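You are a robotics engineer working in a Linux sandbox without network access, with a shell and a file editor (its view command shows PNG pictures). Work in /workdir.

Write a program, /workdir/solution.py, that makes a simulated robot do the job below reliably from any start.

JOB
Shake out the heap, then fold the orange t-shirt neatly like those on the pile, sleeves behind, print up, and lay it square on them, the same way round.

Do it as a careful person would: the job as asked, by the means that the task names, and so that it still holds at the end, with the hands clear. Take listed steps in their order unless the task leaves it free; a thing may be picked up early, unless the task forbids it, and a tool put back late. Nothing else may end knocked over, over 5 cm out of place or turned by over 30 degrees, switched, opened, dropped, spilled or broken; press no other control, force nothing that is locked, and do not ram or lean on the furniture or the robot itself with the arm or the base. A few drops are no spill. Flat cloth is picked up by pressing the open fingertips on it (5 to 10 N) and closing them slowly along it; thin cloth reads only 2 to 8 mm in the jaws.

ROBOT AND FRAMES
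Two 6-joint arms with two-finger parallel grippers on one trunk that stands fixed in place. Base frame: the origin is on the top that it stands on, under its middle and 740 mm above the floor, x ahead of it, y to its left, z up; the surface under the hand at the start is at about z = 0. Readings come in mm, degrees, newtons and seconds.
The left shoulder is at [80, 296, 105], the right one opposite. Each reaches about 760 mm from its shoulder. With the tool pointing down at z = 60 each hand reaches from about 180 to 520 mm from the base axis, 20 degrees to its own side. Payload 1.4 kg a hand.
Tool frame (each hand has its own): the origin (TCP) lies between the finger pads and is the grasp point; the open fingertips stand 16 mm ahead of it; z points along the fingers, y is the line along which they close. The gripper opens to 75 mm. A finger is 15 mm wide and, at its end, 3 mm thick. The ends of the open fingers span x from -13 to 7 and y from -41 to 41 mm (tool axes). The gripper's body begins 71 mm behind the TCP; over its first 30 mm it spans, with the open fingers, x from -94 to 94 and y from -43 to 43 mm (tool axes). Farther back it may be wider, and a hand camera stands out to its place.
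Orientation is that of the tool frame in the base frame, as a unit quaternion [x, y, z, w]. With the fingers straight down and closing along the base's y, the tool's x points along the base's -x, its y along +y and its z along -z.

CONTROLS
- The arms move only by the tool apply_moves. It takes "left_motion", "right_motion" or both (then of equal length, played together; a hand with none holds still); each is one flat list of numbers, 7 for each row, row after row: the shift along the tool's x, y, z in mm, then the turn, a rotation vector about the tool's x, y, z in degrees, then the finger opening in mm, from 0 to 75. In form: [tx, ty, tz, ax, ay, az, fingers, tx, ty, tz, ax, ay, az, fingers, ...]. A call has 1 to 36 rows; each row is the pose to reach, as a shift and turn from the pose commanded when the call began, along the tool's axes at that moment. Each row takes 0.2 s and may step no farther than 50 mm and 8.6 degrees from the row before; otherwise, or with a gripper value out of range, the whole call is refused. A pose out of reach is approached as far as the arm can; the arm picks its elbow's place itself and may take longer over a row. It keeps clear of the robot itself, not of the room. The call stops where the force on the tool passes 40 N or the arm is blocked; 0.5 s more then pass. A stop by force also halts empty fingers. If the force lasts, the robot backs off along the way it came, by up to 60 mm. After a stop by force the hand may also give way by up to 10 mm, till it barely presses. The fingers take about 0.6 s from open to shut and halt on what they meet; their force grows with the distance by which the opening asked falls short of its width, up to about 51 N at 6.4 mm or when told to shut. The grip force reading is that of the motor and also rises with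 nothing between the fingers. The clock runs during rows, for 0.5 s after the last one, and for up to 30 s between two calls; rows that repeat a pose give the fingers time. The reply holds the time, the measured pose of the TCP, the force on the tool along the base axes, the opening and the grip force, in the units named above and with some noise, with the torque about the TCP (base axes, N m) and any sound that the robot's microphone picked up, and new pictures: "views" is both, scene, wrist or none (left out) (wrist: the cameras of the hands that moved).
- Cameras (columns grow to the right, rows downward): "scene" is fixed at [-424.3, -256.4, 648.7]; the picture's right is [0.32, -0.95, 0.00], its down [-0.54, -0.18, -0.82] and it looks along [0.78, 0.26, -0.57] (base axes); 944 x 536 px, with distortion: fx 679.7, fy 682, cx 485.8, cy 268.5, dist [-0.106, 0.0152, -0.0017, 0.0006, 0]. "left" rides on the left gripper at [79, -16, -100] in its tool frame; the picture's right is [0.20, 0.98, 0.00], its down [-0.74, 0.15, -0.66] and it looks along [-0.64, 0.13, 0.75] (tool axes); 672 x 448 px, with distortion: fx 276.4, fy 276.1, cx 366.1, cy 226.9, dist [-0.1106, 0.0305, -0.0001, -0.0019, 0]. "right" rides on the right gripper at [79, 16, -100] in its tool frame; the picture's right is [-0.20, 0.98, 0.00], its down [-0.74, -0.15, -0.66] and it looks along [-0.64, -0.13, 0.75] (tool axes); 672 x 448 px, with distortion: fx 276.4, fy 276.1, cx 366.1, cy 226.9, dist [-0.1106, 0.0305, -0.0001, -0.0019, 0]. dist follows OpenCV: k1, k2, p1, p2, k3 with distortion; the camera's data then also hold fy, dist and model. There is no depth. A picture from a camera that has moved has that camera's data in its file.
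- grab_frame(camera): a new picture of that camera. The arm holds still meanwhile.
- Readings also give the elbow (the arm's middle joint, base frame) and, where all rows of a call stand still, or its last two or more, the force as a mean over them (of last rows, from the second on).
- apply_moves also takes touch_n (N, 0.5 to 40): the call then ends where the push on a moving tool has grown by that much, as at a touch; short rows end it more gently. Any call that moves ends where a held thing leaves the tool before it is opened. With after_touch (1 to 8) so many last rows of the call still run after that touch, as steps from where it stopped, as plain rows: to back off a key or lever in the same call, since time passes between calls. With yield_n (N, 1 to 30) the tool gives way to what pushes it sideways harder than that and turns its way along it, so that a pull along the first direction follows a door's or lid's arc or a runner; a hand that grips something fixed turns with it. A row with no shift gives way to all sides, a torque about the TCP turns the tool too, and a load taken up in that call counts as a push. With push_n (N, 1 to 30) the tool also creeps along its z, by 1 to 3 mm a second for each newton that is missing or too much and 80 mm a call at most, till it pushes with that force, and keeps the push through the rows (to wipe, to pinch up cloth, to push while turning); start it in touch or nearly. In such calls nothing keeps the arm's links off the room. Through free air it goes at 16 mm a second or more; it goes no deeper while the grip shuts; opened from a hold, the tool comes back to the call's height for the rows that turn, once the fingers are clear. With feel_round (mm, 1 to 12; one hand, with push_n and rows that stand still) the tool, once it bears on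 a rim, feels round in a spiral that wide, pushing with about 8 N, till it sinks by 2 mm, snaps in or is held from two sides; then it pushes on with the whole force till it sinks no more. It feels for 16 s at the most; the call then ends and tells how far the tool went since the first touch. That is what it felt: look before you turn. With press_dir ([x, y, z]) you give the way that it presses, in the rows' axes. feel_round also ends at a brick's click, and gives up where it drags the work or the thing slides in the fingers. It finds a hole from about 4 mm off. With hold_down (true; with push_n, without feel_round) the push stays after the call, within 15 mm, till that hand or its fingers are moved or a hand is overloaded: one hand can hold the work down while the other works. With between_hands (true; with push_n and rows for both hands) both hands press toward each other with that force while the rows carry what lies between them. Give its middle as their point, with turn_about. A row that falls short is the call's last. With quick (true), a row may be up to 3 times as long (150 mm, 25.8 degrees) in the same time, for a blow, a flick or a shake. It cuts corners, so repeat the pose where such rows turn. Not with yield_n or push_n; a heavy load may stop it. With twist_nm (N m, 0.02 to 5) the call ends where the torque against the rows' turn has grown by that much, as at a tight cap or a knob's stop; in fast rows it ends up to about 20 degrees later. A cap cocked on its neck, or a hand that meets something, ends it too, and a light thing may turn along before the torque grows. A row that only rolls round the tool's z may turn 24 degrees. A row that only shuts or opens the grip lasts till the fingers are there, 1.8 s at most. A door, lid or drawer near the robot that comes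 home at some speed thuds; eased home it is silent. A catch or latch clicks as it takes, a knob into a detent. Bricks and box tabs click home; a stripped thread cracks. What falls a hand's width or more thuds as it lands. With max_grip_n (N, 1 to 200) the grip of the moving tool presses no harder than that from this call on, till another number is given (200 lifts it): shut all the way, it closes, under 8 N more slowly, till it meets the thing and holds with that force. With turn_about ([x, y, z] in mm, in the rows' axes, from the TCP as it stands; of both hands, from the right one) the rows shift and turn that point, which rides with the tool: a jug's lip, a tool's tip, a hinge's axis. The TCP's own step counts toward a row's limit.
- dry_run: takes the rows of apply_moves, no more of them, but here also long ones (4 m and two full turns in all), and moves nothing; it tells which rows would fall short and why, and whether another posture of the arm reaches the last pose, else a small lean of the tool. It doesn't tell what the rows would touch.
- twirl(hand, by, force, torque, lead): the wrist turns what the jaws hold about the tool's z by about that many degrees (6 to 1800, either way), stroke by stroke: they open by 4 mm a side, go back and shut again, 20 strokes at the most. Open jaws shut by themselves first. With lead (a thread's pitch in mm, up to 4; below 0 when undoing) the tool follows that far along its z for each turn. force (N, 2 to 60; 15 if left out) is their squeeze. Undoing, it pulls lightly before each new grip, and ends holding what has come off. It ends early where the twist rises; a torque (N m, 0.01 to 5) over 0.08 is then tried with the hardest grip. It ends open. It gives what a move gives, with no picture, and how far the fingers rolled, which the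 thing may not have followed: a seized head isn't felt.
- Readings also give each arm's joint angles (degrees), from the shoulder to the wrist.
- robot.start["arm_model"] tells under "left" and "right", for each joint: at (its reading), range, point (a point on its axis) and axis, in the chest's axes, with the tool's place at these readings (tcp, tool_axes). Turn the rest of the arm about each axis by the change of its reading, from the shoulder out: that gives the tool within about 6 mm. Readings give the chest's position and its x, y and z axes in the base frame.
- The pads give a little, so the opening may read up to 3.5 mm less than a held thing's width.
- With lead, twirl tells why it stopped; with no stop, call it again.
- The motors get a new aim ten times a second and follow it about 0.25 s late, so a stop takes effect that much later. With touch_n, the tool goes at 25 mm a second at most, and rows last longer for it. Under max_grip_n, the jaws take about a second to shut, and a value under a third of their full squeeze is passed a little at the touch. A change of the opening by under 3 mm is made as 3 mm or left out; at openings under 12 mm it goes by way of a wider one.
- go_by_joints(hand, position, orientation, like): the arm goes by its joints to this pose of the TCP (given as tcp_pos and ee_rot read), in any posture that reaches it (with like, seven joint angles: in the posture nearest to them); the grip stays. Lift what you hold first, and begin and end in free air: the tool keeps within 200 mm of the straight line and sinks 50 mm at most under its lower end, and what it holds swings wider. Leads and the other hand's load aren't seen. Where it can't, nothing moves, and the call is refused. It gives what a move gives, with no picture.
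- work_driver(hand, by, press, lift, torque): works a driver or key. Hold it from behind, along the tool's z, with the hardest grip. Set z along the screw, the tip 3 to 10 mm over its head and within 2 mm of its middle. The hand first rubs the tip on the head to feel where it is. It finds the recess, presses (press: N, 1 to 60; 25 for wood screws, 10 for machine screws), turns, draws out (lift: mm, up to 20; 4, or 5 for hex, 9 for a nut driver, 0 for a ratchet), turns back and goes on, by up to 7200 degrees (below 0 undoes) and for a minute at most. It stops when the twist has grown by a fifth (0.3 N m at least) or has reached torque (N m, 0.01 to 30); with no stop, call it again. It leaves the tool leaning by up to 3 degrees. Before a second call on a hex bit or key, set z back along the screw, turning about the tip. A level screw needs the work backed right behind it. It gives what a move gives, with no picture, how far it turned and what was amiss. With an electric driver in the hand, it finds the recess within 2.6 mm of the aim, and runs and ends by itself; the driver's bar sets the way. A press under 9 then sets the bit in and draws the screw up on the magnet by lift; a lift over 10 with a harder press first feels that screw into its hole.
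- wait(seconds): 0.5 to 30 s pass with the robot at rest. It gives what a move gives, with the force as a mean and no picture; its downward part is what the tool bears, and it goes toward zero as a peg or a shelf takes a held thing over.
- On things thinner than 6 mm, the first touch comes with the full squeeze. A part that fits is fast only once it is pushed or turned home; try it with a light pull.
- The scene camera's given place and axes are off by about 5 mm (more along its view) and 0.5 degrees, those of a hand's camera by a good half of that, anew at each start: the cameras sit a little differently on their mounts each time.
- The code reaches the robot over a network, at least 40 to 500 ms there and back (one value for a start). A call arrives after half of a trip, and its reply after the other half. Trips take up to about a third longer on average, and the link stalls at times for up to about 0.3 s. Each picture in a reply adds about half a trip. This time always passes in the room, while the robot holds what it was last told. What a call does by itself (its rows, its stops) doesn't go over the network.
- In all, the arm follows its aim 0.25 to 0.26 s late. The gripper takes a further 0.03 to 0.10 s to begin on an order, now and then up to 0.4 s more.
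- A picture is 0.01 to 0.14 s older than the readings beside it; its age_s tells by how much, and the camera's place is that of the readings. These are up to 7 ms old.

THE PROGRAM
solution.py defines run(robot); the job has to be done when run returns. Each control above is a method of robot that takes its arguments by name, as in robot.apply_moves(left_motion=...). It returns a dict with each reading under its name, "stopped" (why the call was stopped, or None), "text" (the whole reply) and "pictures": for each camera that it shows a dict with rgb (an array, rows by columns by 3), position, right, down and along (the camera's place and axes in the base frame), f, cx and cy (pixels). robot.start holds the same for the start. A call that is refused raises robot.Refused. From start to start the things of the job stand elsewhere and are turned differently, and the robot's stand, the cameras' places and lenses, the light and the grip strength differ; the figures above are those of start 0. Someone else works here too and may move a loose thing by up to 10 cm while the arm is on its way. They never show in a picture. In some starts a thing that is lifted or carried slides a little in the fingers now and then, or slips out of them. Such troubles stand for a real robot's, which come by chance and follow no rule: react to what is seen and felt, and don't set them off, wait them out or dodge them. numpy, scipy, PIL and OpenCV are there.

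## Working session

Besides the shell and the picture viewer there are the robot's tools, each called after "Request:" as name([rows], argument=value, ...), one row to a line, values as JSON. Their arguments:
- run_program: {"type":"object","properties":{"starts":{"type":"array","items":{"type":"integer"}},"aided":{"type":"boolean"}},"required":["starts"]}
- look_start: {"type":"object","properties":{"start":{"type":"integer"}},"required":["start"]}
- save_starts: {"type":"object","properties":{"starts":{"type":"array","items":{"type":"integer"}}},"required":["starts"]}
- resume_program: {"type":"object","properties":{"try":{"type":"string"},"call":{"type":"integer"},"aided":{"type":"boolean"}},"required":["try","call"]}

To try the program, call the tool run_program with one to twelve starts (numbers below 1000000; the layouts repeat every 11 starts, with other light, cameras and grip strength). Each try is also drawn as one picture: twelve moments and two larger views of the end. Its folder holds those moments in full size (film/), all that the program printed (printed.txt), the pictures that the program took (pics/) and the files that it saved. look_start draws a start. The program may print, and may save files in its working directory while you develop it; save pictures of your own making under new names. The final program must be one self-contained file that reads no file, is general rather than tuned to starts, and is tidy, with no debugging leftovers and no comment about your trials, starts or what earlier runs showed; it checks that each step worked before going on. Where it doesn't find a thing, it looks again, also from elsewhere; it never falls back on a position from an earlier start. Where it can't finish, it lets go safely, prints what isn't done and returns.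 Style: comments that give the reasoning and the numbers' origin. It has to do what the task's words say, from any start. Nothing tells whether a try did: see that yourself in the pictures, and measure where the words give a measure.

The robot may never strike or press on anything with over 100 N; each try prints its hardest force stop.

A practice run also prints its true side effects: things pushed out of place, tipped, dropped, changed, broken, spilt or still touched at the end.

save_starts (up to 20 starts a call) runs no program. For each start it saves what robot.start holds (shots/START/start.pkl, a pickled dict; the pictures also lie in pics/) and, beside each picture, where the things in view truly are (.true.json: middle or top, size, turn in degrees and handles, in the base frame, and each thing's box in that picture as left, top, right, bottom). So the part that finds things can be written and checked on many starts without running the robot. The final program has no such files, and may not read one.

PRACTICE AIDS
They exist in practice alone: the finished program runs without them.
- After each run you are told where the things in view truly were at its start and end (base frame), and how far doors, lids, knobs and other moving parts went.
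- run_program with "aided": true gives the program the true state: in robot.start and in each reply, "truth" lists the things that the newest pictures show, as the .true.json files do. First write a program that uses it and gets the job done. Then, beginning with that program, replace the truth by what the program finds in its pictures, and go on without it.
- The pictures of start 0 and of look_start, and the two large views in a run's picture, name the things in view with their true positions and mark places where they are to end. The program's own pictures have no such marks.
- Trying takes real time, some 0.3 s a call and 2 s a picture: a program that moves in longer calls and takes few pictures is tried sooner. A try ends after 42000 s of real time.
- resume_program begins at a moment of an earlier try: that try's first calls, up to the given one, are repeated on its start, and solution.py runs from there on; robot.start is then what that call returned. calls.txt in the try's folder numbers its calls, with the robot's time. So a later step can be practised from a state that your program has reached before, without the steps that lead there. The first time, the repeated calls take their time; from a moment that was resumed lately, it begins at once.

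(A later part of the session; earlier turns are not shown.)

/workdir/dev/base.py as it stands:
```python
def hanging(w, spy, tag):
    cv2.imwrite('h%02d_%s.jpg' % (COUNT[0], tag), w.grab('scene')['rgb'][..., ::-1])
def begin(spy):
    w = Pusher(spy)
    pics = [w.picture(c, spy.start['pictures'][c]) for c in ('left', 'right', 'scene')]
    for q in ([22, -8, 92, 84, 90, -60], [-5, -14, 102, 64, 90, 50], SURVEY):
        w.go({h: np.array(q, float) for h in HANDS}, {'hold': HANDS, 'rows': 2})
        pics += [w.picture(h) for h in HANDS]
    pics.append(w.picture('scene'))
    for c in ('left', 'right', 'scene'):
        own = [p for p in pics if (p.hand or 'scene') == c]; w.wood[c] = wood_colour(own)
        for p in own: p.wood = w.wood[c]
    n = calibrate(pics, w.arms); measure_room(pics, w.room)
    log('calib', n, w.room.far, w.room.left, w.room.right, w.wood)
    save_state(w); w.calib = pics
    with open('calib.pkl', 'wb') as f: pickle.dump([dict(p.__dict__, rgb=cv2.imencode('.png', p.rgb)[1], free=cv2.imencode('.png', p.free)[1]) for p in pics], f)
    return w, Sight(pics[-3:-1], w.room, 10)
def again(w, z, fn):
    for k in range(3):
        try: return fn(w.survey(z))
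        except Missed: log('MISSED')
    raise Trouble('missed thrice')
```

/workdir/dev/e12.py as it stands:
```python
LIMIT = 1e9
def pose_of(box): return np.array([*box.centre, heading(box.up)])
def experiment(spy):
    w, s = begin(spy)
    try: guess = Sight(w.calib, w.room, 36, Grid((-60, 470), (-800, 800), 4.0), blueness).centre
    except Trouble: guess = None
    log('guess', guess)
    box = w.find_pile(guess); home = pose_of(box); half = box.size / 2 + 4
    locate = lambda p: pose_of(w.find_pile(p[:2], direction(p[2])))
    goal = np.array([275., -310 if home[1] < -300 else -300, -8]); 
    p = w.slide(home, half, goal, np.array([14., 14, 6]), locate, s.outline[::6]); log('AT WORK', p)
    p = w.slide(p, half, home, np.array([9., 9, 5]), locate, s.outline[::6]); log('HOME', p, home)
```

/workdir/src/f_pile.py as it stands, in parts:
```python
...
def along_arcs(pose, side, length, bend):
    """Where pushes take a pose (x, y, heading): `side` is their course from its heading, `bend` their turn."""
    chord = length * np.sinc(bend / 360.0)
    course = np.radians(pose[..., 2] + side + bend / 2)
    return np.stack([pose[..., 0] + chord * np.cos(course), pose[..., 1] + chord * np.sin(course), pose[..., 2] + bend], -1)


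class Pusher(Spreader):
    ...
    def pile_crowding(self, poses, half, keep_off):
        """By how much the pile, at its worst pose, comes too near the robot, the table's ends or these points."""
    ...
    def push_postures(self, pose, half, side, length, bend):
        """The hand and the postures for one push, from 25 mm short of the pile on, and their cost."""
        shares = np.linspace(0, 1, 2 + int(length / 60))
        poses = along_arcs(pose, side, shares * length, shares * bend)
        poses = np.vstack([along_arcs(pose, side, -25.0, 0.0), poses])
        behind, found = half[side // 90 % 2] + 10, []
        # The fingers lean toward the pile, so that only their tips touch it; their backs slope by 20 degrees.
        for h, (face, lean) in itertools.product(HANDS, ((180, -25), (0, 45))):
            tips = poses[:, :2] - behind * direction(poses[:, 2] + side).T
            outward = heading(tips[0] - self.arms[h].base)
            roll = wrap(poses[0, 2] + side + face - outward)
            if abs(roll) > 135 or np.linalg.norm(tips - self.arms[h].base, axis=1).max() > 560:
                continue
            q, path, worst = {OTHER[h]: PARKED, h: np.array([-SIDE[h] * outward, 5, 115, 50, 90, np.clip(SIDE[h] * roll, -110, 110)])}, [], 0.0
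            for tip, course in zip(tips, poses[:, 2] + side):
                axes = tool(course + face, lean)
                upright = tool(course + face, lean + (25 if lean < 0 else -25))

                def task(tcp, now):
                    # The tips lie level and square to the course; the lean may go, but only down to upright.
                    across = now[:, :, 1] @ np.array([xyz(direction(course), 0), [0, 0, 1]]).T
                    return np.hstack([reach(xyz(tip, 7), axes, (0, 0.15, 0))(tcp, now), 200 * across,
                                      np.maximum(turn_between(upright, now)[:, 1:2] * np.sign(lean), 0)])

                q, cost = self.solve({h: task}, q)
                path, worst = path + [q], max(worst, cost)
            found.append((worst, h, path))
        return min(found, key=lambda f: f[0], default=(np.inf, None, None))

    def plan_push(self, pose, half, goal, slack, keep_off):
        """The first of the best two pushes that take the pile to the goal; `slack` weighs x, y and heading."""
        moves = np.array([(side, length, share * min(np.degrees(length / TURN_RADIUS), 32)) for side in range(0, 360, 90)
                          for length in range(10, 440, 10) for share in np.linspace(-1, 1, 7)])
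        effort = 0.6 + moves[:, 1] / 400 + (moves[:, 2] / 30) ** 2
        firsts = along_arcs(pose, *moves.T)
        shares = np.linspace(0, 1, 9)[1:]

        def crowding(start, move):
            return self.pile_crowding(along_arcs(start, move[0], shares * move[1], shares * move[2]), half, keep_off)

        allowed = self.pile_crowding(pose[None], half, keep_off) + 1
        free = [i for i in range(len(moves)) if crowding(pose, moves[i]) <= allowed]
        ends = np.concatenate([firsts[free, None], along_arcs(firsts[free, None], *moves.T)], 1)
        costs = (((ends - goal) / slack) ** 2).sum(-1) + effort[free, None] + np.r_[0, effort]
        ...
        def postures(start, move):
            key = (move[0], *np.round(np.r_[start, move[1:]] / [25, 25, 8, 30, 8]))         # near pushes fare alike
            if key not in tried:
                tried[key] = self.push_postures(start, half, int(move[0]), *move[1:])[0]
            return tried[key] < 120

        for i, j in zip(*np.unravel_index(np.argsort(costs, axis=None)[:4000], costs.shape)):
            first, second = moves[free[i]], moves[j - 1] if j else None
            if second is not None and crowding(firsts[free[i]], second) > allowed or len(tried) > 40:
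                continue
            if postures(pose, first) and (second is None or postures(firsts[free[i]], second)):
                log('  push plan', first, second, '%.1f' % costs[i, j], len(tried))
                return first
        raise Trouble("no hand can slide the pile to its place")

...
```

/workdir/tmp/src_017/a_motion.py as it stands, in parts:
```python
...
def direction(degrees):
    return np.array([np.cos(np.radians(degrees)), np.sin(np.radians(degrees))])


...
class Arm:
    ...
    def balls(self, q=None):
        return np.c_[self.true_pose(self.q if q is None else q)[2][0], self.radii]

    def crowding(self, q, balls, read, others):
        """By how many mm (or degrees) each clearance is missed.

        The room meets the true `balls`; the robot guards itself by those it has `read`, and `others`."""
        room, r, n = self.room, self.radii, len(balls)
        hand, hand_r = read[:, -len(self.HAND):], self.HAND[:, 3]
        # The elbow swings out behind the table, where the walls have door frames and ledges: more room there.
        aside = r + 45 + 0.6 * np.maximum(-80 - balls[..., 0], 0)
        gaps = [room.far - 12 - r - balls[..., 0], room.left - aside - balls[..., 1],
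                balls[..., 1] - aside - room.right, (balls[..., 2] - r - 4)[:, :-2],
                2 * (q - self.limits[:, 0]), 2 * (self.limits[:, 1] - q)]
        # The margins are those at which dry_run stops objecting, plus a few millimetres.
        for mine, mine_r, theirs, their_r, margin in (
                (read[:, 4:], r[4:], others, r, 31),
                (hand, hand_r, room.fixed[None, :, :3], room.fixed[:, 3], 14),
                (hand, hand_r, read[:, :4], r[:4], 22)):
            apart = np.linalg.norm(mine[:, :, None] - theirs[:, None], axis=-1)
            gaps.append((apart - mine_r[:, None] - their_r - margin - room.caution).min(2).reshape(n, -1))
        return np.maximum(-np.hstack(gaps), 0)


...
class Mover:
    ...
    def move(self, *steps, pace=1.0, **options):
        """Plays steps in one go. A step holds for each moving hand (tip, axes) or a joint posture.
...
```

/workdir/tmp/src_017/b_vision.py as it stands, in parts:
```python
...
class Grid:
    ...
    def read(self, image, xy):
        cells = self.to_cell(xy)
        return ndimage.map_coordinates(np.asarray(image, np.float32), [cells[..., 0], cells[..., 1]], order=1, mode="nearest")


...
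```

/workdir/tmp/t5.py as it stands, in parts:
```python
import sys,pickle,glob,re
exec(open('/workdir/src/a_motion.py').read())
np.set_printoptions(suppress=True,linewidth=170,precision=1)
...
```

```bash
cd /workdir && python3 - <<'E'
p='src/a_motion.py'; s=open(p).read()
s=s.replace("aside = r + 45 + 0.6 * np.maximum(-80 - balls[..., 0], 0)","aside = r + np.where(self.link < 3, 45, 15) + 0.6 * np.maximum(-80 - balls[..., 0], 0)")
open(p,'w').write(s)
p='src/f_pile.py'; s=open(p).read()
s=s.replace("from 25 mm short of the pile on","from 16 mm short of the pile on").replace("along_arcs(pose, side, -25.0, 0.0)","along_arcs(pose, side, -16.0, 0.0)").replace("half[side // 90 % 2] + 10, []","half[side // 90 % 2] + 7, []")
s=s.replace('''            return self.pile_crowding(along_arcs(start, move[0], shares * move[1], shares * move[2]), half, keep_off)
''','''            poses = along_arcs(start, move[0], shares * move[1], shares * move[2])
            # The pushing hand's body stands 94 mm back from its fingertips and 43 mm to each side.
            ahead = direction(poses[:, 2] + move[0])
            body = poses[:, 0] - (half[int(move[0]) // 90 % 2] + 117) * ahead[0] + 43 * np.abs(ahead[1])
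            return max(self.pile_crowding(poses, half, keep_off), body.max() + 10 - self.room.far)
''').replace("np.linspace(0, 1, 9)[1:]","np.linspace(0, 1, 9)").replace("[:4000]","[:20000]").replace("or len(tried) > 40","or len(tried) > 90")
open(p,'w').write(s)
E
dev/mk.sh dev/e12.py dev/base.py; cd tmp; python3 t31.py 1 | grep -v '^#'
```

```text
1388 solution.py
-- (179, -508, -22)
  push plan [90.  30.   2.2] [ 90.  320.   10.7] 2.2 2
  push right 119 expect [ 189.7 -480.   -19.8]
  crowd left row 0 of 16 9 idx 9 [300. 246. 109.]
  crowd right row 0 of 16 10 idx 9 [ 303. -256.  108.]
  push plan [ 90.  320.   10.7] None 1.6 1
  push right 17 expect [ 269.5 -170.6   -9.1]
AT [ 269.5 -170.6   -9.1] 1.439669132232666
  push plan [270.  350.  -10.7] None 1.9 1
  push right 0 expect [ 182.2 -509.   -19.8]
HOME [ 182.2 -509.   -19.8] 2.187577962875366
-- (134, -521, 14)
  push plan [  0.  130.   -9.5] [ 90.  330.  -10.7] 2.7 2
  push right 0 expect [ 262.2 -500.2    4.5]
  push plan [ 90.  330.  -10.7] None 1.7 1
  push right 76 expect [ 267.2 -170.7   -6.2]
AT [ 267.2 -170.7   -6.2] 1.470550775527954
  push plan [270.  370.  -10.7] [180.   70.   15.4] 13.4 2
  push right 0 expect [ 193.3 -532.7  -16.9]
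  push plan [180. 100.  22.] [ 0.  40.   8.8] 2.5 2
  push right 17 expect [  94.4 -522.5    5.2]
  push plan [ 0.  40.   8.8] None 1.1 1
  push right 0 expect [ 133.8 -515.9   14. ]
HOME [ 133.8 -515.9   14. ] 3.434387445449829
-- (220, -482, 2)
  push plan [ 0. 30.  0.] [ 90.  310.  -10.7] 2.2 2
  push right 9 expect [ 250. -481.    2.]
  push plan [ 90.  310.  -10.7] None 1.6 1
  push right 20 expect [ 268.  -171.9   -8.7]
AT [ 268.  -171.9   -8.7] 1.2034785747528076
  push plan [270. 270.   0.] [270.   40.    8.8] 2.6 2
  push right 0 expect [ 227.3 -438.8   -8.7]
  push plan [270.   40.    8.8] None 1.3 1
  push right 0 expect [ 224.3 -478.7    0.1]
HOME [ 224.3 -478.7    0.1] 2.3406004905700684
-- (80, -512, 14)
  push plan [  0.  180.  -10.7] [ 90.  320.  -10.7] 2.8 2
  push right 0 expect [ 257.7 -484.9    3.3]
  push plan [ 90.  320.  -10.7] None 1.6 1
  push right 26 expect [ 268.8 -165.6   -7.3]
AT [ 268.8 -165.6   -7.3] 1.5465140342712402
  push plan [270.  370.  -10.7] [180.  110.   24.2] 5.7 2
  push right 0 expect [ 187.8 -526.   -18. ]
  push plan [180.  130.   28.6] [ 0.  20.   2.9] 2.5 2
  push right 13 expect [  59.4 -517.8   10.6]
  push plan [ 0.  20.   2.9] None 0.7 1
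  push right 0 expect [  79.  -513.6   13.6]
HOME [  79.  -513.6   13.6] 3.7883286476135254
-- (214, -496, 21)
  push plan [ 0.  80.  -5.9] [ 90.  300.  -21.3] 2.9 2
  push right 0 expect [ 290.  -471.2   15.1]
  push plan [ 90.  300.  -21.3] None 2.1 1
  push right 9 expect [ 266.8 -173.8   -6.2]
AT [ 266.8 -173.8   -6.2] 1.3438761234283447
  push plan [270.  200.  -10.7] [270.  130.   28.6] 7.2 11
  push right 0 expect [ 226.9 -369.5  -16.9]
  push plan [270.  140.   30.9] [90.  20.   4.4] 3.8 7
  push right 105 expect [ 223.4 -507.8   14. ]
  push plan [90.  20.   4.4] None 1.8 12
  push right 105 expect [ 217.8 -488.6   18.4]
HOME [ 217.8 -488.6   18.4] 4.289311170578003
-- (114, -507, -9)
  push plan [  0.  170.   21.3] [ 90.  330.  -21.3] 3.6 17
  push right 0 expect [ 282.9 -502.1   12.3]
  push plan [ 90.  330.  -21.3] None 2.1 1
  push right 60 expect [ 273.4 -174.1   -9. ]
AT [ 273.4 -174.1   -9. ] 2.867276668548584
  push plan [270.  370.  -10.7] [180.   70.   10.3] 3.3 2
  push right 0 expect [ 181.9 -532.1  -19.7]
  push plan [180.   70.   10.3] None 1.6 1
  push right 10 expect [ 114.3 -514.6   -9.4]
HOME [ 114.3 -514.6   -9.4] 4.478395938873291
```

Request:
run_program(starts=[0,1,2,3,4,5,6,7,8,9,10,26], aided=true)

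```text
start 0: the program ran to its end; ended at 271 s after 143 calls; force stops 0; side effects: none; picture: runs/018_start0/film.png
truly, at the start (base frame, mm): small orange t-shirt middle [188.0, -86.0, 22.0], its own corners (two of the hem, then the upper outer ends) [[276.0, -80.0, 2.0], [216.0, -10.0, 10.0], [134.0, 6.0, 15.0], [207.0, -190.0, 1.0]], the middle of its top edge [96.0, -26.0, 7.0], 23% lying open; folded blue t-shirt middle [179.0, -508.0, 30.0], turned -112.0 degrees; folded grey t-shirt middle [178.0, -517.0, 10.0], turned -115.0 degrees
truly, at the end (base frame, mm): small orange t-shirt middle [188.0, -89.0, 21.0], its own corners (two of the hem, then the upper outer ends) [[277.0, -82.0, 2.0], [220.0, -13.0, 15.0], [135.0, 6.0, 15.0], [206.0, -191.0, 1.0]], the middle of its top edge [96.0, -26.0, 7.0], 24% lying open; folded blue t-shirt middle [163.0, -508.0, 30.0], turned -114.0 degrees; folded grey t-shirt middle [163.0, -514.0, 10.0], turned -114.0 degrees
<run_path>.Trouble: the pile could not be slid to its place

start 1: the program ran to its end; ended at 117 s after 61 calls; force stops 0; side effects: rag pile tipped; rag pile on the floor; rag pile was pushed out of place; rag pile was pushed out of place; picture: runs/018_start1/film.png
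truly, at the start (base frame, mm): small orange t-shirt middle [191.0, 209.0, 22.0], its own corners (two of the hem, then the upper outer ends) [[268.0, 165.0, 2.0], [258.0, 256.0, 10.0], [198.0, 315.0, 15.0], [150.0, 111.0, 1.0]], the middle of its top edge [148.0, 309.0, 7.0], 24% lying open; folded blue t-shirt middle [228.0, -123.0, 30.0], turned -92.0 degrees; folded grey t-shirt middle [233.0, -130.0, 10.0], turned -94.0 degrees
truly, at the end (base frame, mm): small orange t-shirt middle [191.0, 209.0, 22.0], its own corners (two of the hem, then the upper outer ends) [[268.0, 165.0, 2.0], [258.0, 256.0, 10.0], [198.0, 315.0, 15.0], [150.0, 111.0, 1.0]], the middle of its top edge [148.0, 309.0, 7.0], 24% lying open; folded grey t-shirt middle [288.0, -368.0, 36.0], turned -86.0 degrees; drum leaflet middle [324.0, -720.0, 213.0], turned -90.0 degrees
<run_path>.Trouble: the pile is not to be seen

start 2: the program ran to its end; ended at 224 s after 106 calls; force stops 0; side effects: none; picture: runs/018_start2/film.png
truly, at the start (base frame, mm): small orange t-shirt middle [171.0, -87.0, 22.0], its own corners (two of the hem, then the upper outer ends) [[167.0, 1.0, 2.0], [95.0, -57.0, 10.0], [78.0, -138.0, 15.0], [275.0, -70.0, 1.0]], the middle of its top edge [109.0, -178.0, 7.0], 24% lying open; folded blue t-shirt middle [134.0, -521.0, 30.0], turned -76.0 degrees; folded grey t-shirt middle [141.0, -522.0, 10.0], turned -79.0 degrees
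truly, at the end (base frame, mm): small orange t-shirt middle [172.0, -89.0, 22.0], its own corners (two of the hem, then the upper outer ends) [[167.0, 1.0, 2.0], [97.0, -56.0, 12.0], [77.0, -138.0, 14.0], [275.0, -72.0, 1.0]], the middle of its top edge [109.0, -178.0, 6.0], 24% lying open; folded blue t-shirt middle [132.0, -510.0, 30.0], turned -76.0 degrees; folded grey t-shirt middle [135.0, -511.0, 10.0], turned -77.0 degrees

start 3: the program ran to its end; ended at 173 s after 96 calls; force stops 0; side effects: none; picture: runs/018_start3/film.png
truly, at the start (base frame, mm): small orange t-shirt middle [189.0, -86.0, 22.0], its own corners (two of the hem, then the upper outer ends) [[277.0, -90.0, 2.0], [225.0, -14.0, 10.0], [145.0, 11.0, 15.0], [197.0, -192.0, 1.0]], the middle of its top edge [103.0, -18.0, 7.0], 24% lying open; folded blue t-shirt middle [114.0, -507.0, 30.0], turned -99.0 degrees; folded grey t-shirt middle [117.0, -515.0, 10.0], turned -102.0 degrees
truly, at the end (base frame, mm): small orange t-shirt middle [189.0, -89.0, 21.0], its own corners (two of the hem, then the upper outer ends) [[277.0, -92.0, 2.0], [228.0, -17.0, 16.0], [146.0, 10.0, 15.0], [196.0, -192.0, 1.0]], the middle of its top edge [104.0, -18.0, 7.0], 24% lying open; folded blue t-shirt middle [116.0, -508.0, 30.0], turned -103.0 degrees; folded grey t-shirt middle [109.0, -505.0, 10.0], turned -100.0 degrees

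start 4: the program ran to its end; ended at 57 s after 31 calls; force stops 0; side effects: none; picture: runs/018_start4/film.png
truly, at the start (base frame, mm): small orange t-shirt middle [168.0, -92.0, 22.0], its own corners (two of the hem, then the upper outer ends) [[125.0, -14.0, 2.0], [87.0, -98.0, 10.0], [107.0, -179.0, 15.0], [254.0, -30.0, 1.0]], the middle of its top edge [153.0, -201.0, 7.0], 24% lying open; folded blue t-shirt middle [214.0, -496.0, 30.0], turned -69.0 degrees; folded grey t-shirt middle [221.0, -496.0, 10.0], turned -72.0 degrees
truly, at the end (base frame, mm): small orange t-shirt middle [168.0, -92.0, 22.0], its own corners (two of the hem, then the upper outer ends) [[125.0, -14.0, 2.0], [87.0, -98.0, 10.0], [107.0, -179.0, 15.0], [254.0, -30.0, 1.0]], the middle of its top edge [153.0, -201.0, 7.0], 24% lying open; folded blue t-shirt middle [214.0, -496.0, 30.0], turned -69.0 degrees; folded grey t-shirt middle [221.0, -496.0, 10.0], turned -72.0 degrees
<run_path>.Trouble: the pile is not to be seen

start 5: the program ran to its end; ended at 197 s after 97 calls; force stops 0; side effects: none; picture: runs/018_start5/film.png
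truly, at the start (base frame, mm): small orange t-shirt middle [169.0, -89.0, 22.0], its own corners (two of the hem, then the upper outer ends) [[147.0, -4.0, 2.0], [89.0, -75.0, 10.0], [89.0, -159.0, 15.0], [268.0, -50.0, 1.0]], the middle of its top edge [128.0, -191.0, 7.0], 24% lying open; folded blue t-shirt middle [220.0, -482.0, 30.0], turned -88.0 degrees; folded grey t-shirt middle [227.0, -488.0, 10.0], turned -90.0 degrees
truly, at the end (base frame, mm): small orange t-shirt middle [170.0, -90.0, 22.0], its own corners (two of the hem, then the upper outer ends) [[147.0, -4.0, 2.0], [90.0, -75.0, 12.0], [89.0, -159.0, 14.0], [268.0, -51.0, 1.0]], the middle of its top edge [128.0, -191.0, 7.0], 24% lying open; folded blue t-shirt middle [221.0, -483.0, 30.0], turned -91.0 degrees; folded grey t-shirt middle [222.0, -487.0, 10.0], turned -90.0 degrees

start 6: the program ran to its end; ended at 210 s after 95 calls; force stops 0; side effects: none; picture: runs/018_start6/film.png
truly, at the start (base frame, mm): small orange t-shirt middle [172.0, -86.0, 22.0], its own corners (two of the hem, then the upper outer ends) [[186.0, 2.0, 2.0], [104.0, -41.0, 10.0], [71.0, -118.0, 15.0], [278.0, -89.0, 1.0]], the middle of its top edge [95.0, -163.0, 7.0], 24% lying open; folded blue t-shirt middle [151.0, -509.0, 30.0], turned -91.0 degrees; folded grey t-shirt middle [157.0, -516.0, 10.0], turned -93.0 degrees
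truly, at the end (base frame, mm): small orange t-shirt middle [174.0, -88.0, 21.0], its own corners (two of the hem, then the upper outer ends) [[186.0, 2.0, 2.0], [108.0, -44.0, 11.0], [71.0, -118.0, 15.0], [278.0, -91.0, 1.0]], the middle of its top edge [94.0, -162.0, 6.0], 24% lying open; folded blue t-shirt middle [150.0, -506.0, 30.0], turned -93.0 degrees

start 7: the program ran to its end; ended at 229 s after 97 calls; force stops 0; side effects: none; picture: runs/018_start7/film.png
truly, at the start (base frame, mm): small orange t-shirt middle [169.0, -89.0, 22.0], its own corners (two of the hem, then the upper outer ends) [[148.0, -3.0, 2.0], [89.0, -74.0, 10.0], [88.0, -158.0, 15.0], [268.0, -51.0, 1.0]], the middle of its top edge [127.0, -190.0, 7.0], 24% lying open; folded blue t-shirt middle [131.0, -514.0, 30.0], turned -84.0 degrees; folded grey t-shirt middle [138.0, -518.0, 10.0], turned -87.0 degrees
truly, at the end (base frame, mm): small orange t-shirt middle [175.0, -99.0, 21.0], its own corners (two of the hem, then the upper outer ends) [[151.0, 0.0, 2.0], [99.0, -69.0, 13.0], [83.0, -154.0, 13.0], [276.0, -76.0, 1.0]], the middle of its top edge [117.0, -190.0, 6.0], 24% lying open; folded blue t-shirt middle [120.0, -508.0, 30.0], turned -84.0 degrees; folded grey t-shirt middle [123.0, -512.0, 10.0], turned -84.0 degrees

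start 8: the program ran to its end; ended at 80 s after 43 calls; force stops 1, the hardest at 40 N; side effects: none; picture: runs/018_start8/film.png
truly, at the start (base frame, mm): small orange t-shirt middle [168.0, -93.0, 22.0], its own corners (two of the hem, then the upper outer ends) [[121.0, -17.0, 2.0], [88.0, -103.0, 10.0], [112.0, -183.0, 15.0], [251.0, -26.0, 1.0]], the middle of its top edge [159.0, -202.0, 7.0], 24% lying open; folded blue t-shirt middle [184.0, -505.0, 30.0], turned -87.0 degrees; folded grey t-shirt middle [191.0, -511.0, 10.0], turned -89.0 degrees
truly, at the end (base frame, mm): small orange t-shirt middle [168.0, -93.0, 22.0], its own corners (two of the hem, then the upper outer ends) [[121.0, -17.0, 2.0], [88.0, -103.0, 10.0], [112.0, -183.0, 15.0], [251.0, -26.0, 1.0]], the middle of its top edge [159.0, -202.0, 7.0], 24% lying open; folded grey t-shirt middle [239.0, -518.0, 10.0], turned -99.0 degrees; folded blue t-shirt middle [240.0, -513.0, 30.0], turned -97.0 degrees
 on the tool passed its limit at 40 N (the readings are from after the stop); the commanded pose is now the measured one

start 9: the program ran to its end; ended at 170 s after 88 calls; force stops 0; side effects: none; picture: runs/018_start9/film.png
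truly, at the start (base frame, mm): small orange t-shirt middle [186.0, -106.0, 22.0], its own corners (two of the hem, then the upper outer ends) [[156.0, -189.0, 2.0], [244.0, -162.0, 10.0], [291.0, -94.0, 15.0], [82.0, -82.0, 1.0]], the middle of its top edge [277.0, -45.0, 7.0], 24% lying open; folded blue t-shirt middle [219.0, -471.0, 30.0], turned -95.0 degrees; folded grey t-shirt middle [223.0, -478.0, 10.0], turned -98.0 degrees
truly, at the end (base frame, mm): small orange t-shirt middle [186.0, -109.0, 20.0], its own corners (two of the hem, then the upper outer ends) [[153.0, -191.0, 2.0], [233.0, -171.0, 2.0], [295.0, -100.0, 14.0], [82.0, -82.0, 1.0]], the middle of its top edge [277.0, -45.0, 7.0], 24% lying open; folded grey t-shirt middle [226.0, -480.0, 10.0], turned -95.0 degrees; folded blue t-shirt middle [221.0, -472.0, 30.0], turned -94.0 degrees
pped in row 12 (right hand): the arm was blocked (hand on something outside); the commanded pose is now the measured one

start 10: the program ran to its end; ended at 299 s after 144 calls; force stops 1, the hardest at 40 N; side effects: rag tee is still touched; picture: runs/018_start10/film.png
truly, at the start (base frame, mm): small orange t-shirt middle [179.0, -107.0, 22.0], its own corners (two of the hem, then the upper outer ends) [[109.0, -161.0, 2.0], [197.0, -186.0, 10.0], [274.0, -154.0, 15.0], [105.0, -32.0, 1.0]], the middle of its top edge [288.0, -105.0, 7.0], 24% lying open; folded blue t-shirt middle [80.0, -512.0, 30.0], turned -76.0 degrees; folded grey t-shirt middle [87.0, -513.0, 10.0], turned -78.0 degrees
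truly, at the end (base frame, mm): small orange t-shirt middle [179.0, -351.0, 18.0], its own corners (two of the hem, then the upper outer ends) [[107.0, -322.0, 1.0], [141.0, -419.0, 2.0], [247.0, -451.0, 10.0], [173.0, -238.0, 1.0]], the middle of its top edge [265.0, -417.0, 11.0], 24% lying open; folded blue t-shirt middle [50.0, -523.0, 30.0], turned -83.0 degrees; folded grey t-shirt middle [53.0, -525.0, 10.0], turned -83.0 degrees
 on the tool passed its limit at 40 N (the readings are from after the stop); the commanded pose is now the measured one

start 26: the program ran to its end; ended at 164 s after 95 calls; force stops 0; side effects: none; picture: runs/018_start26/film.png
truly, at the start (base frame, mm): small orange t-shirt middle [168.0, -92.0, 22.0], its own corners (two of the hem, then the upper outer ends) [[125.0, -14.0, 2.0], [87.0, -98.0, 10.0], [107.0, -179.0, 15.0], [254.0, -30.0, 1.0]], the middle of its top edge [153.0, -201.0, 7.0], 24% lying open; folded blue t-shirt middle [214.0, -496.0, 30.0], turned -69.0 degrees; folded grey t-shirt middle [221.0, -496.0, 10.0], turned -72.0 degrees
truly, at the end (base frame, mm): small orange t-shirt middle [169.0, -93.0, 21.0], its own corners (two of the hem, then the upper outer ends) [[126.0, -14.0, 2.0], [87.0, -98.0, 11.0], [107.0, -179.0, 14.0], [254.0, -32.0, 1.0]], the middle of its top edge [153.0, -201.0, 6.0], 24% lying open; folded blue t-shirt middle [230.0, -515.0, 30.0], turned -89.0 degrees
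<run_path>.Trouble: no hand can slide the pile to its place
```

```bash
cd /workdir; for s in 0 1 2 3 8 9 10 26; do echo "== $s"; grep -v '^#\|^  view\|^  File\|^    \|^Trace' runs/018_start$s/log.txt | cut -c1-170; done
```

```text
== 0
calib 872 444.0 460.0 -756.0 {'left': array([0.2, 0.2], dtype=float32), 'right': array([0.2, 0.2], dtype=float32), 'scene': array([0.1, 0.2], dtype=float32)}
guess [ 152.  -505.8]
pile [ 169.9 -510.9] -22 [180.2 164.7] 0.95 [('blue', [179.0, -508.0], -22.0), ('grey', [178.0, -517.0], -25.0)]
  push plan [ 90.  110.  -16.2] [ 90.  120.   26.4] 3.2 13
  push right 43 expect [ 224.8 -416.   -38.2]
pile [ 223.4 -414.1] -33 [178.4 163.6] 0.94 [('blue', [231.0, -413.0], -33.0), ('grey', [226.0, -419.0], -36.0)]
  push plan [90.  50.   7.3] [90.  70.  15.4] 2.3 4
  push right 0 expect [ 248.  -370.6  -25.8]
pile [ 248.6 -369. ] -22 [178.4 162.6] 0.94 [('blue', [256.0, -368.0], -21.0), ('grey', [255.0, -377.0], -24.0)]
  push plan [90.  60.  13.2] None 1.5 1
  push right 0 expect [ 264.3 -311.2   -8.6]
pile [ 263.8 -311. ] -4 [177.7 162.6] 0.94 [('blue', [270.0, -309.0], -4.0), ('grey', [275.0, -315.0], -6.0)]
AT WORK [ 263.8 -311.    -3.6]
  push plan [270.  220.  -21.3] [180.   40.    2.9] 2.7 2
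  push right 0 expect [ 209.9 -523.   -24.9]
pile [ 216.1 -524.1] -26 [178.5 164.6] 0.94 [('blue', [224.0, -520.0], -26.0), ('grey', [221.0, -529.0], -27.0)]
  push plan [180.   50.    3.7] None 1.4 1
  push right 42 expect [ 170.5 -503.7  -22.3]
pile [ 159.6 -495.9] -21 [178.4 163.7] 0.95 [('blue', [167.0, -495.0], -21.0), ('grey', [165.0, -503.0], -23.0)]
  push plan [270.  10.   0.] None 3.4 19
  push right 0 expect [ 155.9 -505.3  -21.3]
pile [ 156.7 -503.6] -22 [179.9 164.4] 0.95 [('blue', [165.0, -502.0], -22.0), ('grey', [163.0, -509.0], -23.0)]
  push plan [90. 10.  0.] [270.   10.    0.7] 4.0 20
  push right 23 expect [ 160.5 -494.4  -22.3]
pile [ 159.4 -493.9] -18 [178.7 163.4] 0.95 [('blue', [168.0, -491.0], -18.0), ('grey', [168.0, -499.0], -20.0)]
  push plan [270.   10.   -2.2] None 3.8 44
  push right 0 expect [ 156.1 -503.3  -20.5]
pile [ 157.1 -502.4] -20 [178.4 163.3] 0.95 [('blue', [165.0, -501.0], -21.0), ('grey', [164.0, -508.0], -22.0)]
  push plan [270.   10.   -1.5] None 3.9 25
  push right 0 expect [ 153.5 -511.8  -21.9]
pile [ 155.  -507.6] -24 [178.7 164.2] 0.95 [('blue', [163.0, -506.0], -23.0), ('grey', [163.0, -511.0], -23.0)]
  push plan [90.  10.   0.7] None 4.0 20
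  push right 29 expect [ 159.  -498.4  -23.2]
pile [ 158.1 -500.1] -21 [178.1 164.5] 0.95 [('blue', [166.0, -499.0], -21.0), ('grey', [167.0, -503.0], -21.0)]
  push plan [270.   10.   -0.7] None 3.6 13
  push right 0 expect [ 154.4 -509.4  -21.9]
pile [ 154.6 -510.1] -24 [178.7 164.4] 0.95 [('blue', [163.0, -508.0], -24.0), ('grey', [163.0, -514.0], -24.0)]
<run_path>.Trouble: the pile could not be slid to its place

== 1
calib 656 444.0 760.0 -724.0 {'left': array([0.2, 0.3], dtype=float32), 'right': array([0.2, 0.3], dtype=float32), 'scene': array([0.2, 0.3], dtype=float32)}
guess [ 225.4 -128.4]
pile [ 223.3 -126.9] -2 [180.  163.4] 0.95 [('blue', [228.0, -123.0], -2.0), ('grey', [233.0, -130.0], -4.0)]
  push plan [ 0.  70.  -5.1] [270. 170.   0.] 1.9 4
  push right 7 expect [ 293.  -132.5   -7.1]
pile [ 288.7 -134. ] -6 [180.4 165.4] 0.94 [('blue', [293.0, -131.0], -7.0), ('grey', [293.0, -136.0], -8.0)]
  push plan [270. 170.   0.] None 1.3 1
  push left 0 expect [ 270.5 -303.    -6.1]
pile [ 266.3 -296.1] -8 [177.  162.3] 0.94 [('blue', [273.0, -294.0], -9.0), ('grey', [274.0, -298.0], -9.0)]
AT WORK [ 266.3 -296.1   -8.1]
  push plan [270.  190.   21.3] [ 90.  360.  -10.7] 4.1 2
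  push right 0 expect [ 274.6 -484.8   13.2]
<run_path>.Trouble: the pile is not to be seen

== 2
calib 1033 444.0 464.0 -740.0 {'left': array([0.1, 0.1], dtype=float32), 'right': array([0.1, 0.1], dtype=float32), 'scene': array([0.1, 0.2], dtype=float32)}
guess [ 136.2 -514.7]
pile [ 128.2 -519. ] 14 [179.7 162.9] 0.95 [('blue', [134.0, -521.0], 14.0), ('grey', [141.0, -522.0], 11.0)]
  push plan [  0.  140.  -10.3] [ 90.  190.  -10.7] 2.4 2
  push right 0 expect [ 266.4 -497.5    3.7]
pile [ 259.3 -500.4] 7 [179.6 164.2] 0.95 [('blue', [265.0, -500.0], 6.0), ('grey', [270.0, -503.0], 4.0)]
  push plan [ 90.   60.  -13.2] [ 90. 130.   0.] 1.9 5
  push right 63 expect [ 259.2 -440.5   -6.5]
pile [ 257.  -432.9] -3 [177.6 161.5] 0.95 [('blue', [263.0, -436.0], -2.0), ('grey', [266.0, -443.0], -4.0)]
  push plan [ 90.  120.   -8.8] None 1.4 1
  push right 2 expect [ 271.5 -313.9  -11.3]
pile [ 266.2 -308.6] -7 [176.7 159.3] 0.94 [('blue', [273.0, -313.0], -7.0), ('grey', [274.0, -319.0], -9.0)]
AT WORK [ 266.2 -308.6   -7.3]
  push plan [270.  230.  -10.7] [180. 100.  22.] 8.2 2
  push right 0 expect [ 215.9 -532.7  -18. ]
pile [ 222.6 -531.7] -19 [180.6 164. ] 0.94 [('blue', [229.0, -533.0], -18.0), ('grey', [227.0, -540.0], -20.0)]
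  push plan [270.   10.    2.2] [180. 100.  22.] 7.6 2
  push right 0 expect [ 219.5 -541.2  -16.8]
pile [ 220.2 -539.8] -18 [180.3 164.2] 0.94 [('blue', [227.0, -540.0], -18.0), ('grey', [225.0, -547.0], -18.0)]
  push plan [180.  140.   20.6] [ 0. 50. 11.] 2.7 2
  push right 86 expect [  82.1 -521.6    2.8]
pile [  75.5 -519.3] 5 [179.6 162.6] 0.95 [('blue', [81.0, -521.0], 4.0), ('grey', [84.0, -525.0], 3.0)]
  push plan [ 0.  50.   7.3] None 1.7 3
  push right 0 expect [ 124.9 -512.    12.1]
pile [ 118.6 -509.6] 13 [177.5 161.9] 0.95 [('blue', [125.0, -512.0], 13.0), ('grey', [129.0, -514.0], 12.0)]
  push plan [ 0.  10.   0.7] None 2.3 15
  push right 0 expect [ 128.3 -507.2   13.9]
pile [ 126.4 -507.1] 14 [178.5 162. ] 0.95 [('blue', [132.0, -510.0], 14.0), ('grey', [135.0, -511.0], 13.0)]
HOME [ 126.4 -507.1   13.9] [ 128.2 -519.    14. ]
== 3
calib 1127 444.0 464.0 -760.0 {'left': array([0.1, 0.2], dtype=float32), 'right': array([0.2, 0.2], dtype=float32), 'scene': array([0.3, 0.3], dtype=float32)}
guess [ 140.2 -503.1]
pile [ 107.9 -507.9] -10 [175.8 164.5] 0.94 [('blue', [114.0, -507.0], -9.0)]
  push plan [  0.  150.   10.7] [ 90.  210.  -10.7] 2.5 5
  push right 1 expect [ 257.2 -520.1    0.7]
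pile [ 251.6 -523.6] 2 [180.6 164.7] 0.95 [('blue', [256.0, -519.0], 3.0)]
  push plan [ 90.  210.  -10.7] None 1.9 1
  push right 87 expect [ 265.  -314.3   -9. ]
pile [ 262.7 -313.5] -4 [180.2 163.8] 0.94 [('blue', [268.0, -311.0], -5.0), ('grey', [271.0, -317.0], -6.0)]
AT WORK [ 262.7 -313.5   -4. ]
  push plan [270.  230.  -21.3] [180.  100.   14.7] 3.0 2
  push right 0 expect [ 204.8 -534.7  -25.3]
pile [ 210.7 -531.3] -26 [181.9 165.9] 0.95 [('blue', [215.0, -528.0], -26.0), ('grey', [210.0, -537.0], -28.0)]
  push plan [270.   10.    1.5] [180.  100.   14.7] 1.9 2
  push right 0 expect [ 206.3 -540.3  -24.9]
pile [ 209.1 -532.7] -27 [181.  165.7] 0.95 [('blue', [214.0, -530.0], -27.0)]
  push plan [270.   10.    1.5] [180.  100.   14.7] 1.9 2
  push right 0 expect [ 204.7 -541.7  -25.4]
pile [ 206.4 -535.9] -27 [181.8 165.8] 0.94 [('blue', [211.0, -533.0], -27.0)]
  push plan [180.   40.    8.8] [180.   60.    8.8] 1.9 2
  push right 14 expect [ 169.6 -520.3  -18.6]
pile [ 161.1 -513.6] -18 [180.7 165.5] 0.94 [('blue', [165.0, -512.0], -18.0)]
  push plan [180.   50.    7.3] None 1.5 1
  push right 4 expect [ 112.6 -501.6  -10.2]
pile [ 112.8 -510.4] -13 [180.8 163.6] 0.94 [('blue', [116.0, -508.0], -13.0), ('grey', [109.0, -505.0], -10.0)]
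HOME [ 112.8 -510.4  -13.2] [ 107.9 -507.9  -10. ]
== 8
calib 885 444.0 464.0 -768.0 {'left': array([0.2, 0.2], dtype=float32), 'right': array([0.2, 0.2], dtype=float32), 'scene': array([0.2, 0.2], dtype=float32)}
guess [ 162.5 -506.5]
pile [ 177.6 -507.5] 3 [181.3 164.7] 0.95 [('blue', [184.0, -505.0], 3.0), ('grey', [191.0, -511.0], 1.0)]
  push plan [  0.   70.  -10.3] [ 90. 200.   0.] 2.0 2
  push right 1 expect [ 247.4 -510.1   -7.3]
pile [ 233.4 -515.4] -7 [177.4 164.6] 0.95 [('blue', [240.0, -513.0], -7.0), ('grey', [239.0, -518.0], -9.0)]
  push plan [ 0.  10.  -1.5] [ 90. 210.   0.] 1.8 2
  push right 0 expect [ 243.3 -516.8   -8.8]
pile [ 232.7 -515.1] -7 [176.9 164.1] 0.94 [('blue', [240.0, -513.0], -7.0), ('grey', [239.0, -518.0], -9.0)]
  push plan [ 0.  10.  -2.2] [ 90. 210.   0.] 1.8 2
  push right 0 expect [ 242.6 -516.5   -9. ]
<run_path>.Trouble: a move was cut short: stopped in row 2 (right hand): the force on the tool passed its limit at 40 N (the readings are from after the stop); the comman

== 9
calib 709 448.0 472.0 -776.8 {'left': array([0.1, 0.2], dtype=float32), 'right': array([0.2, 0.2], dtype=float32), 'scene': array([0.2, 0.2], dtype=float32)}
guess [ 196.9 -461.9]
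pile [ 211.6 -467.9] -5 [181.9 165.7] 0.95 [('blue', [219.0, -471.0], -5.0), ('grey', [223.0, -478.0], -8.0)]
  push plan [270.   80.  -17.6] [ 90.  230.   10.7] 5.2 20
  push right 0 expect [ 192.5 -545.2  -22.6]
pile [ 196.  -543.6] -23 [181.7 166.6] 0.94 [('blue', [204.0, -546.0], -23.0), ('grey', [204.0, -554.0], -25.0)]
  push plan [ 90. 120.   0.] [ 90.  120.   17.6] 2.7 4
  push right 97 expect [ 242.2 -432.9  -22.6]
pile [ 238.4 -426.8] -19 [179.4 164.1] 0.95 [('blue', [246.0, -431.0], -18.0), ('grey', [246.0, -439.0], -20.0)]
  push plan [90. 60.  0.] [90. 50. 11.] 2.5 3
  push right 0 expect [ 257.6 -370.   -18.6]
pile [ 257.1 -367.3] -14 [180.4 162. ] 0.94 [('blue', [265.0, -372.0], -14.0), ('grey', [267.0, -379.0], -16.0)]
  push plan [90.  50.   7.3] None 1.6 1
  push right 0 expect [ 265.8 -318.    -6.3]
pile [ 267. -316.] -2 [180.5 163.7] 0.94 [('blue', [274.0, -318.0], -2.0), ('grey', [280.0, -324.0], -4.0)]
AT WORK [ 267.  -316.    -2.3]
  push plan [270. 100. -22.] [270.   60.   13.2] 6.4 14
  push right 0 expect [ 244.1 -412.7  -24.3]
pile [ 250.6 -410.9] -25 [179.5 163.5] 0.94 [('blue', [258.0, -415.0], -25.0), ('grey', [256.0, -424.0], -27.0)]
  push plan [270.  140.   10.3] [90.  70.  10.3] 2.4 2
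  push right 6 expect [ 202.4 -542.1  -15. ]
pile [ 201.7 -536.8] -16 [181.9 166.8] 0.95 [('blue', [210.0, -539.0], -16.0)]
  push plan [90.  70.  10.3] None 1.1 1
  push right 83 expect [ 214.9 -468.2   -5.8]
<run_path>.Trouble: a move was cut short: stopped in row 12 (right hand): the arm was blocked (hand on something outside); the commanded pose is now the measured one

== 10
calib 1055 444.0 460.0 -770.0 {'left': array([0.2, 0.2], dtype=float32), 'right': array([0.1, 0.2], dtype=float32), 'scene': array([0.2, 0.2], dtype=float32)}
guess [ 111.3 -502.5]
pile [  73.7 -514.7] 15 [179.3 164.2] 0.94 [('blue', [80.0, -512.0], 14.0), ('grey', [87.0, -513.0], 12.0)]
  push plan [  0.  200.  -10.7] [ 90.  170.  -10.7] 2.5 2
  push right 1 expect [ 270.5 -481.2    4.3]
pile [ 267.5 -484.5] 7 [181.6 165.9] 0.94 [('blue', [272.0, -479.0], 7.0), ('grey', [275.0, -482.0], 5.0)]
  push plan [90.  50.  -7.3] [ 90.  120.   -8.8] 1.9 2
  push right 6 expect [ 264.3 -434.7   -0. ]
pile [ 260.9 -432.8] 4 [179.5 163.5] 0.95 [('blue', [266.0, -429.0], 4.0), ('grey', [269.0, -434.0], 2.0)]
  push plan [ 90.  50. -11.] [90. 70.  0.] 1.8 5
  push right 0 expect [ 262.3 -382.9   -7. ]
pile [ 256.9 -377.4] -2 [179.  163.6] 0.94 [('blue', [261.0, -375.0], -2.0), ('grey', [264.0, -381.0], -4.0)]
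  push plan [90.  70.  -5.1] None 1.6 6
  push right 0 expect [ 262.5 -307.6   -7.2]
pile [ 254.2 -303.1] -3 [179.5 162.3] 0.94 [('blue', [261.0, -301.0], -3.0), ('grey', [263.0, -307.0], -5.0)]
  push plan [270. 120.   0.] [ 90.  110.   -8.1] 3.2 16
  push right 0 expect [ 247.6 -422.9   -3.2]
pile [ 249.1 -416.9] -4 [180.3 161.3] 0.95 [('blue', [254.0, -415.0], -4.0), ('grey', [255.0, -422.0], -5.0)]
  push plan [ 90.   70.  -10.3] [90.  40.   5.9] 1.9 10
  push right 0 expect [ 260.4 -347.9  -14.5]
pile [ 254.6 -343.1] -10 [179.6 163.7] 0.94 [('blue', [260.0, -342.0], -11.0), ('grey', [259.0, -348.0], -12.0)]
  push plan [90. 40.  0.] None 2.0 24
  push right 0 expect [ 261.8 -303.8  -10.5]
pile [ 256.6 -301. ] -6 [179.9 163.3] 0.94 [('blue', [263.0, -299.0], -7.0), ('grey', [263.0, -305.0], -8.0)]
AT WORK [ 256.6 -301.    -6.5]
  push plan [270.  220.  -10.7] [180.  140.   30.9] 3.4 2
  push right 0 expect [ 211.7 -516.1  -17.1]
pile [ 220.8 -521.1] -13 [182.1 166.3] 0.95 [('blue', [226.0, -516.0], -12.0), ('grey', [225.0, -523.0], -13.0)]
  push plan [270.  10.   0.] [180.  150.   21.3] 5.3 2
  push right 0 expect [ 218.6 -530.9  -13.1]
pile [ 219.8 -532.6] -11 [181.5 166.1] 0.95 [('blue', [225.0, -528.0], -10.0), ('grey', [225.0, -534.0], -10.0)]
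  push plan [270.   10.   -2.2] [180.  150.   21.3] 9.7 22
  push right 0 expect [ 217.7 -542.4  -13.3]
pile [ 217.3 -543.6] -11 [181.9 166.3] 0.95 [('blue', [223.0, -539.0], -11.0), ('grey', [222.0, -545.0], -12.0)]
  push plan [180.  180.   10.7] [ 0.  40.   8.8] 4.8 17
  push right 109 expect [  38.5 -524.8   -0.7]
pile [  30.7 -526. ] 1 [179.9 164.5] 0.95 [('blue', [36.0, -523.0], 1.0)]
  push plan [ 0. 50. 11.] [90.  10.   2.2] 2.0 2
  push right 0 expect [  80.3 -520.1   12.4]
<run_path>.Trouble: a move was cut short: stopped in row 5 (right hand): the force on the tool passed its limit at 40 N (the readings are from after the stop); the comman

== 26
calib 918 444.0 464.0 -760.0 {'left': array([0.2, 0.3], dtype=float32), 'right': array([0.2, 0.3], dtype=float32), 'scene': array([0.2, 0.3], dtype=float32)}
guess [ 197.5 -492. ]
pile [ 206.  -504.4] 21 [183.2 166.5] 0.95 [('blue', [214.0, -496.0], 21.0), ('grey', [221.0, -496.0], 18.0)]
  push plan [  0.   70.  -15.4] [ 90.  180.  -10.7] 2.5 2
  push right 0 expect [ 273.9 -488.3    5.6]
pile [ 266.1 -495.3] 8 [179.3 165.8] 0.95 [('blue', [273.0, -487.0], 8.0)]
  push plan [90.  40.  -5.9] [ 90.  150.  -10.7] 2.0 4
  push right 13 expect [ 262.8 -455.4    1.7]
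pile [ 264.  -455.6] 7 [179.8 164.2] 0.95 [('blue', [271.0, -449.0], 6.0)]
  push plan [90.  30.  -6.6] [ 90.  120.   -8.8] 1.9 2
  push right 2 expect [ 262.3 -425.7    0.1]
pile [ 257.9 -425.8] 4 [178.9 165.6] 0.95 [('blue', [265.0, -419.0], 3.0)]
  push plan [ 90.   60.  -13.2] [90. 60.  0.] 1.9 6
  push right 0 expect [ 260.6 -366.    -9.1]
pile [ 261.3 -364.7] -4 [180.4 165.2] 0.95 [('blue', [268.0, -359.0], -5.0), ('grey', [271.0, -366.0], -6.0)]
  push plan [90.  60.  -4.4] None 1.2 1
  push right 0 expect [ 267.9 -305.1   -8.5]
pile [ 269.5 -303.6] -5 [178.8 163.8] 0.94 [('blue', [275.0, -300.0], -4.0), ('grey', [278.0, -306.0], -6.0)]
AT WORK [ 269.5 -303.6   -4.5]
  push plan [270.   90.  -19.8] [270.  130.   28.6] 20.6 56
  push right 0 expect [ 247.1 -390.4  -24.4]
pile [ 253.1 -391.4] -25 [179.8 165.2] 0.95 [('blue', [259.0, -388.0], -25.0), ('grey', [255.0, -395.0], -27.0)]
  push plan [270.  130.   28.6] [90.  30.   6.6] 15.3 65
  push right 7 expect [ 228.4 -517.7    3.3]
pile [ 221.3 -523.5] 0 [178.9 166.5] 0.95 [('blue', [230.0, -515.0], 1.0)]
<run_path>.Trouble: no hand can slide the pile to its place
```

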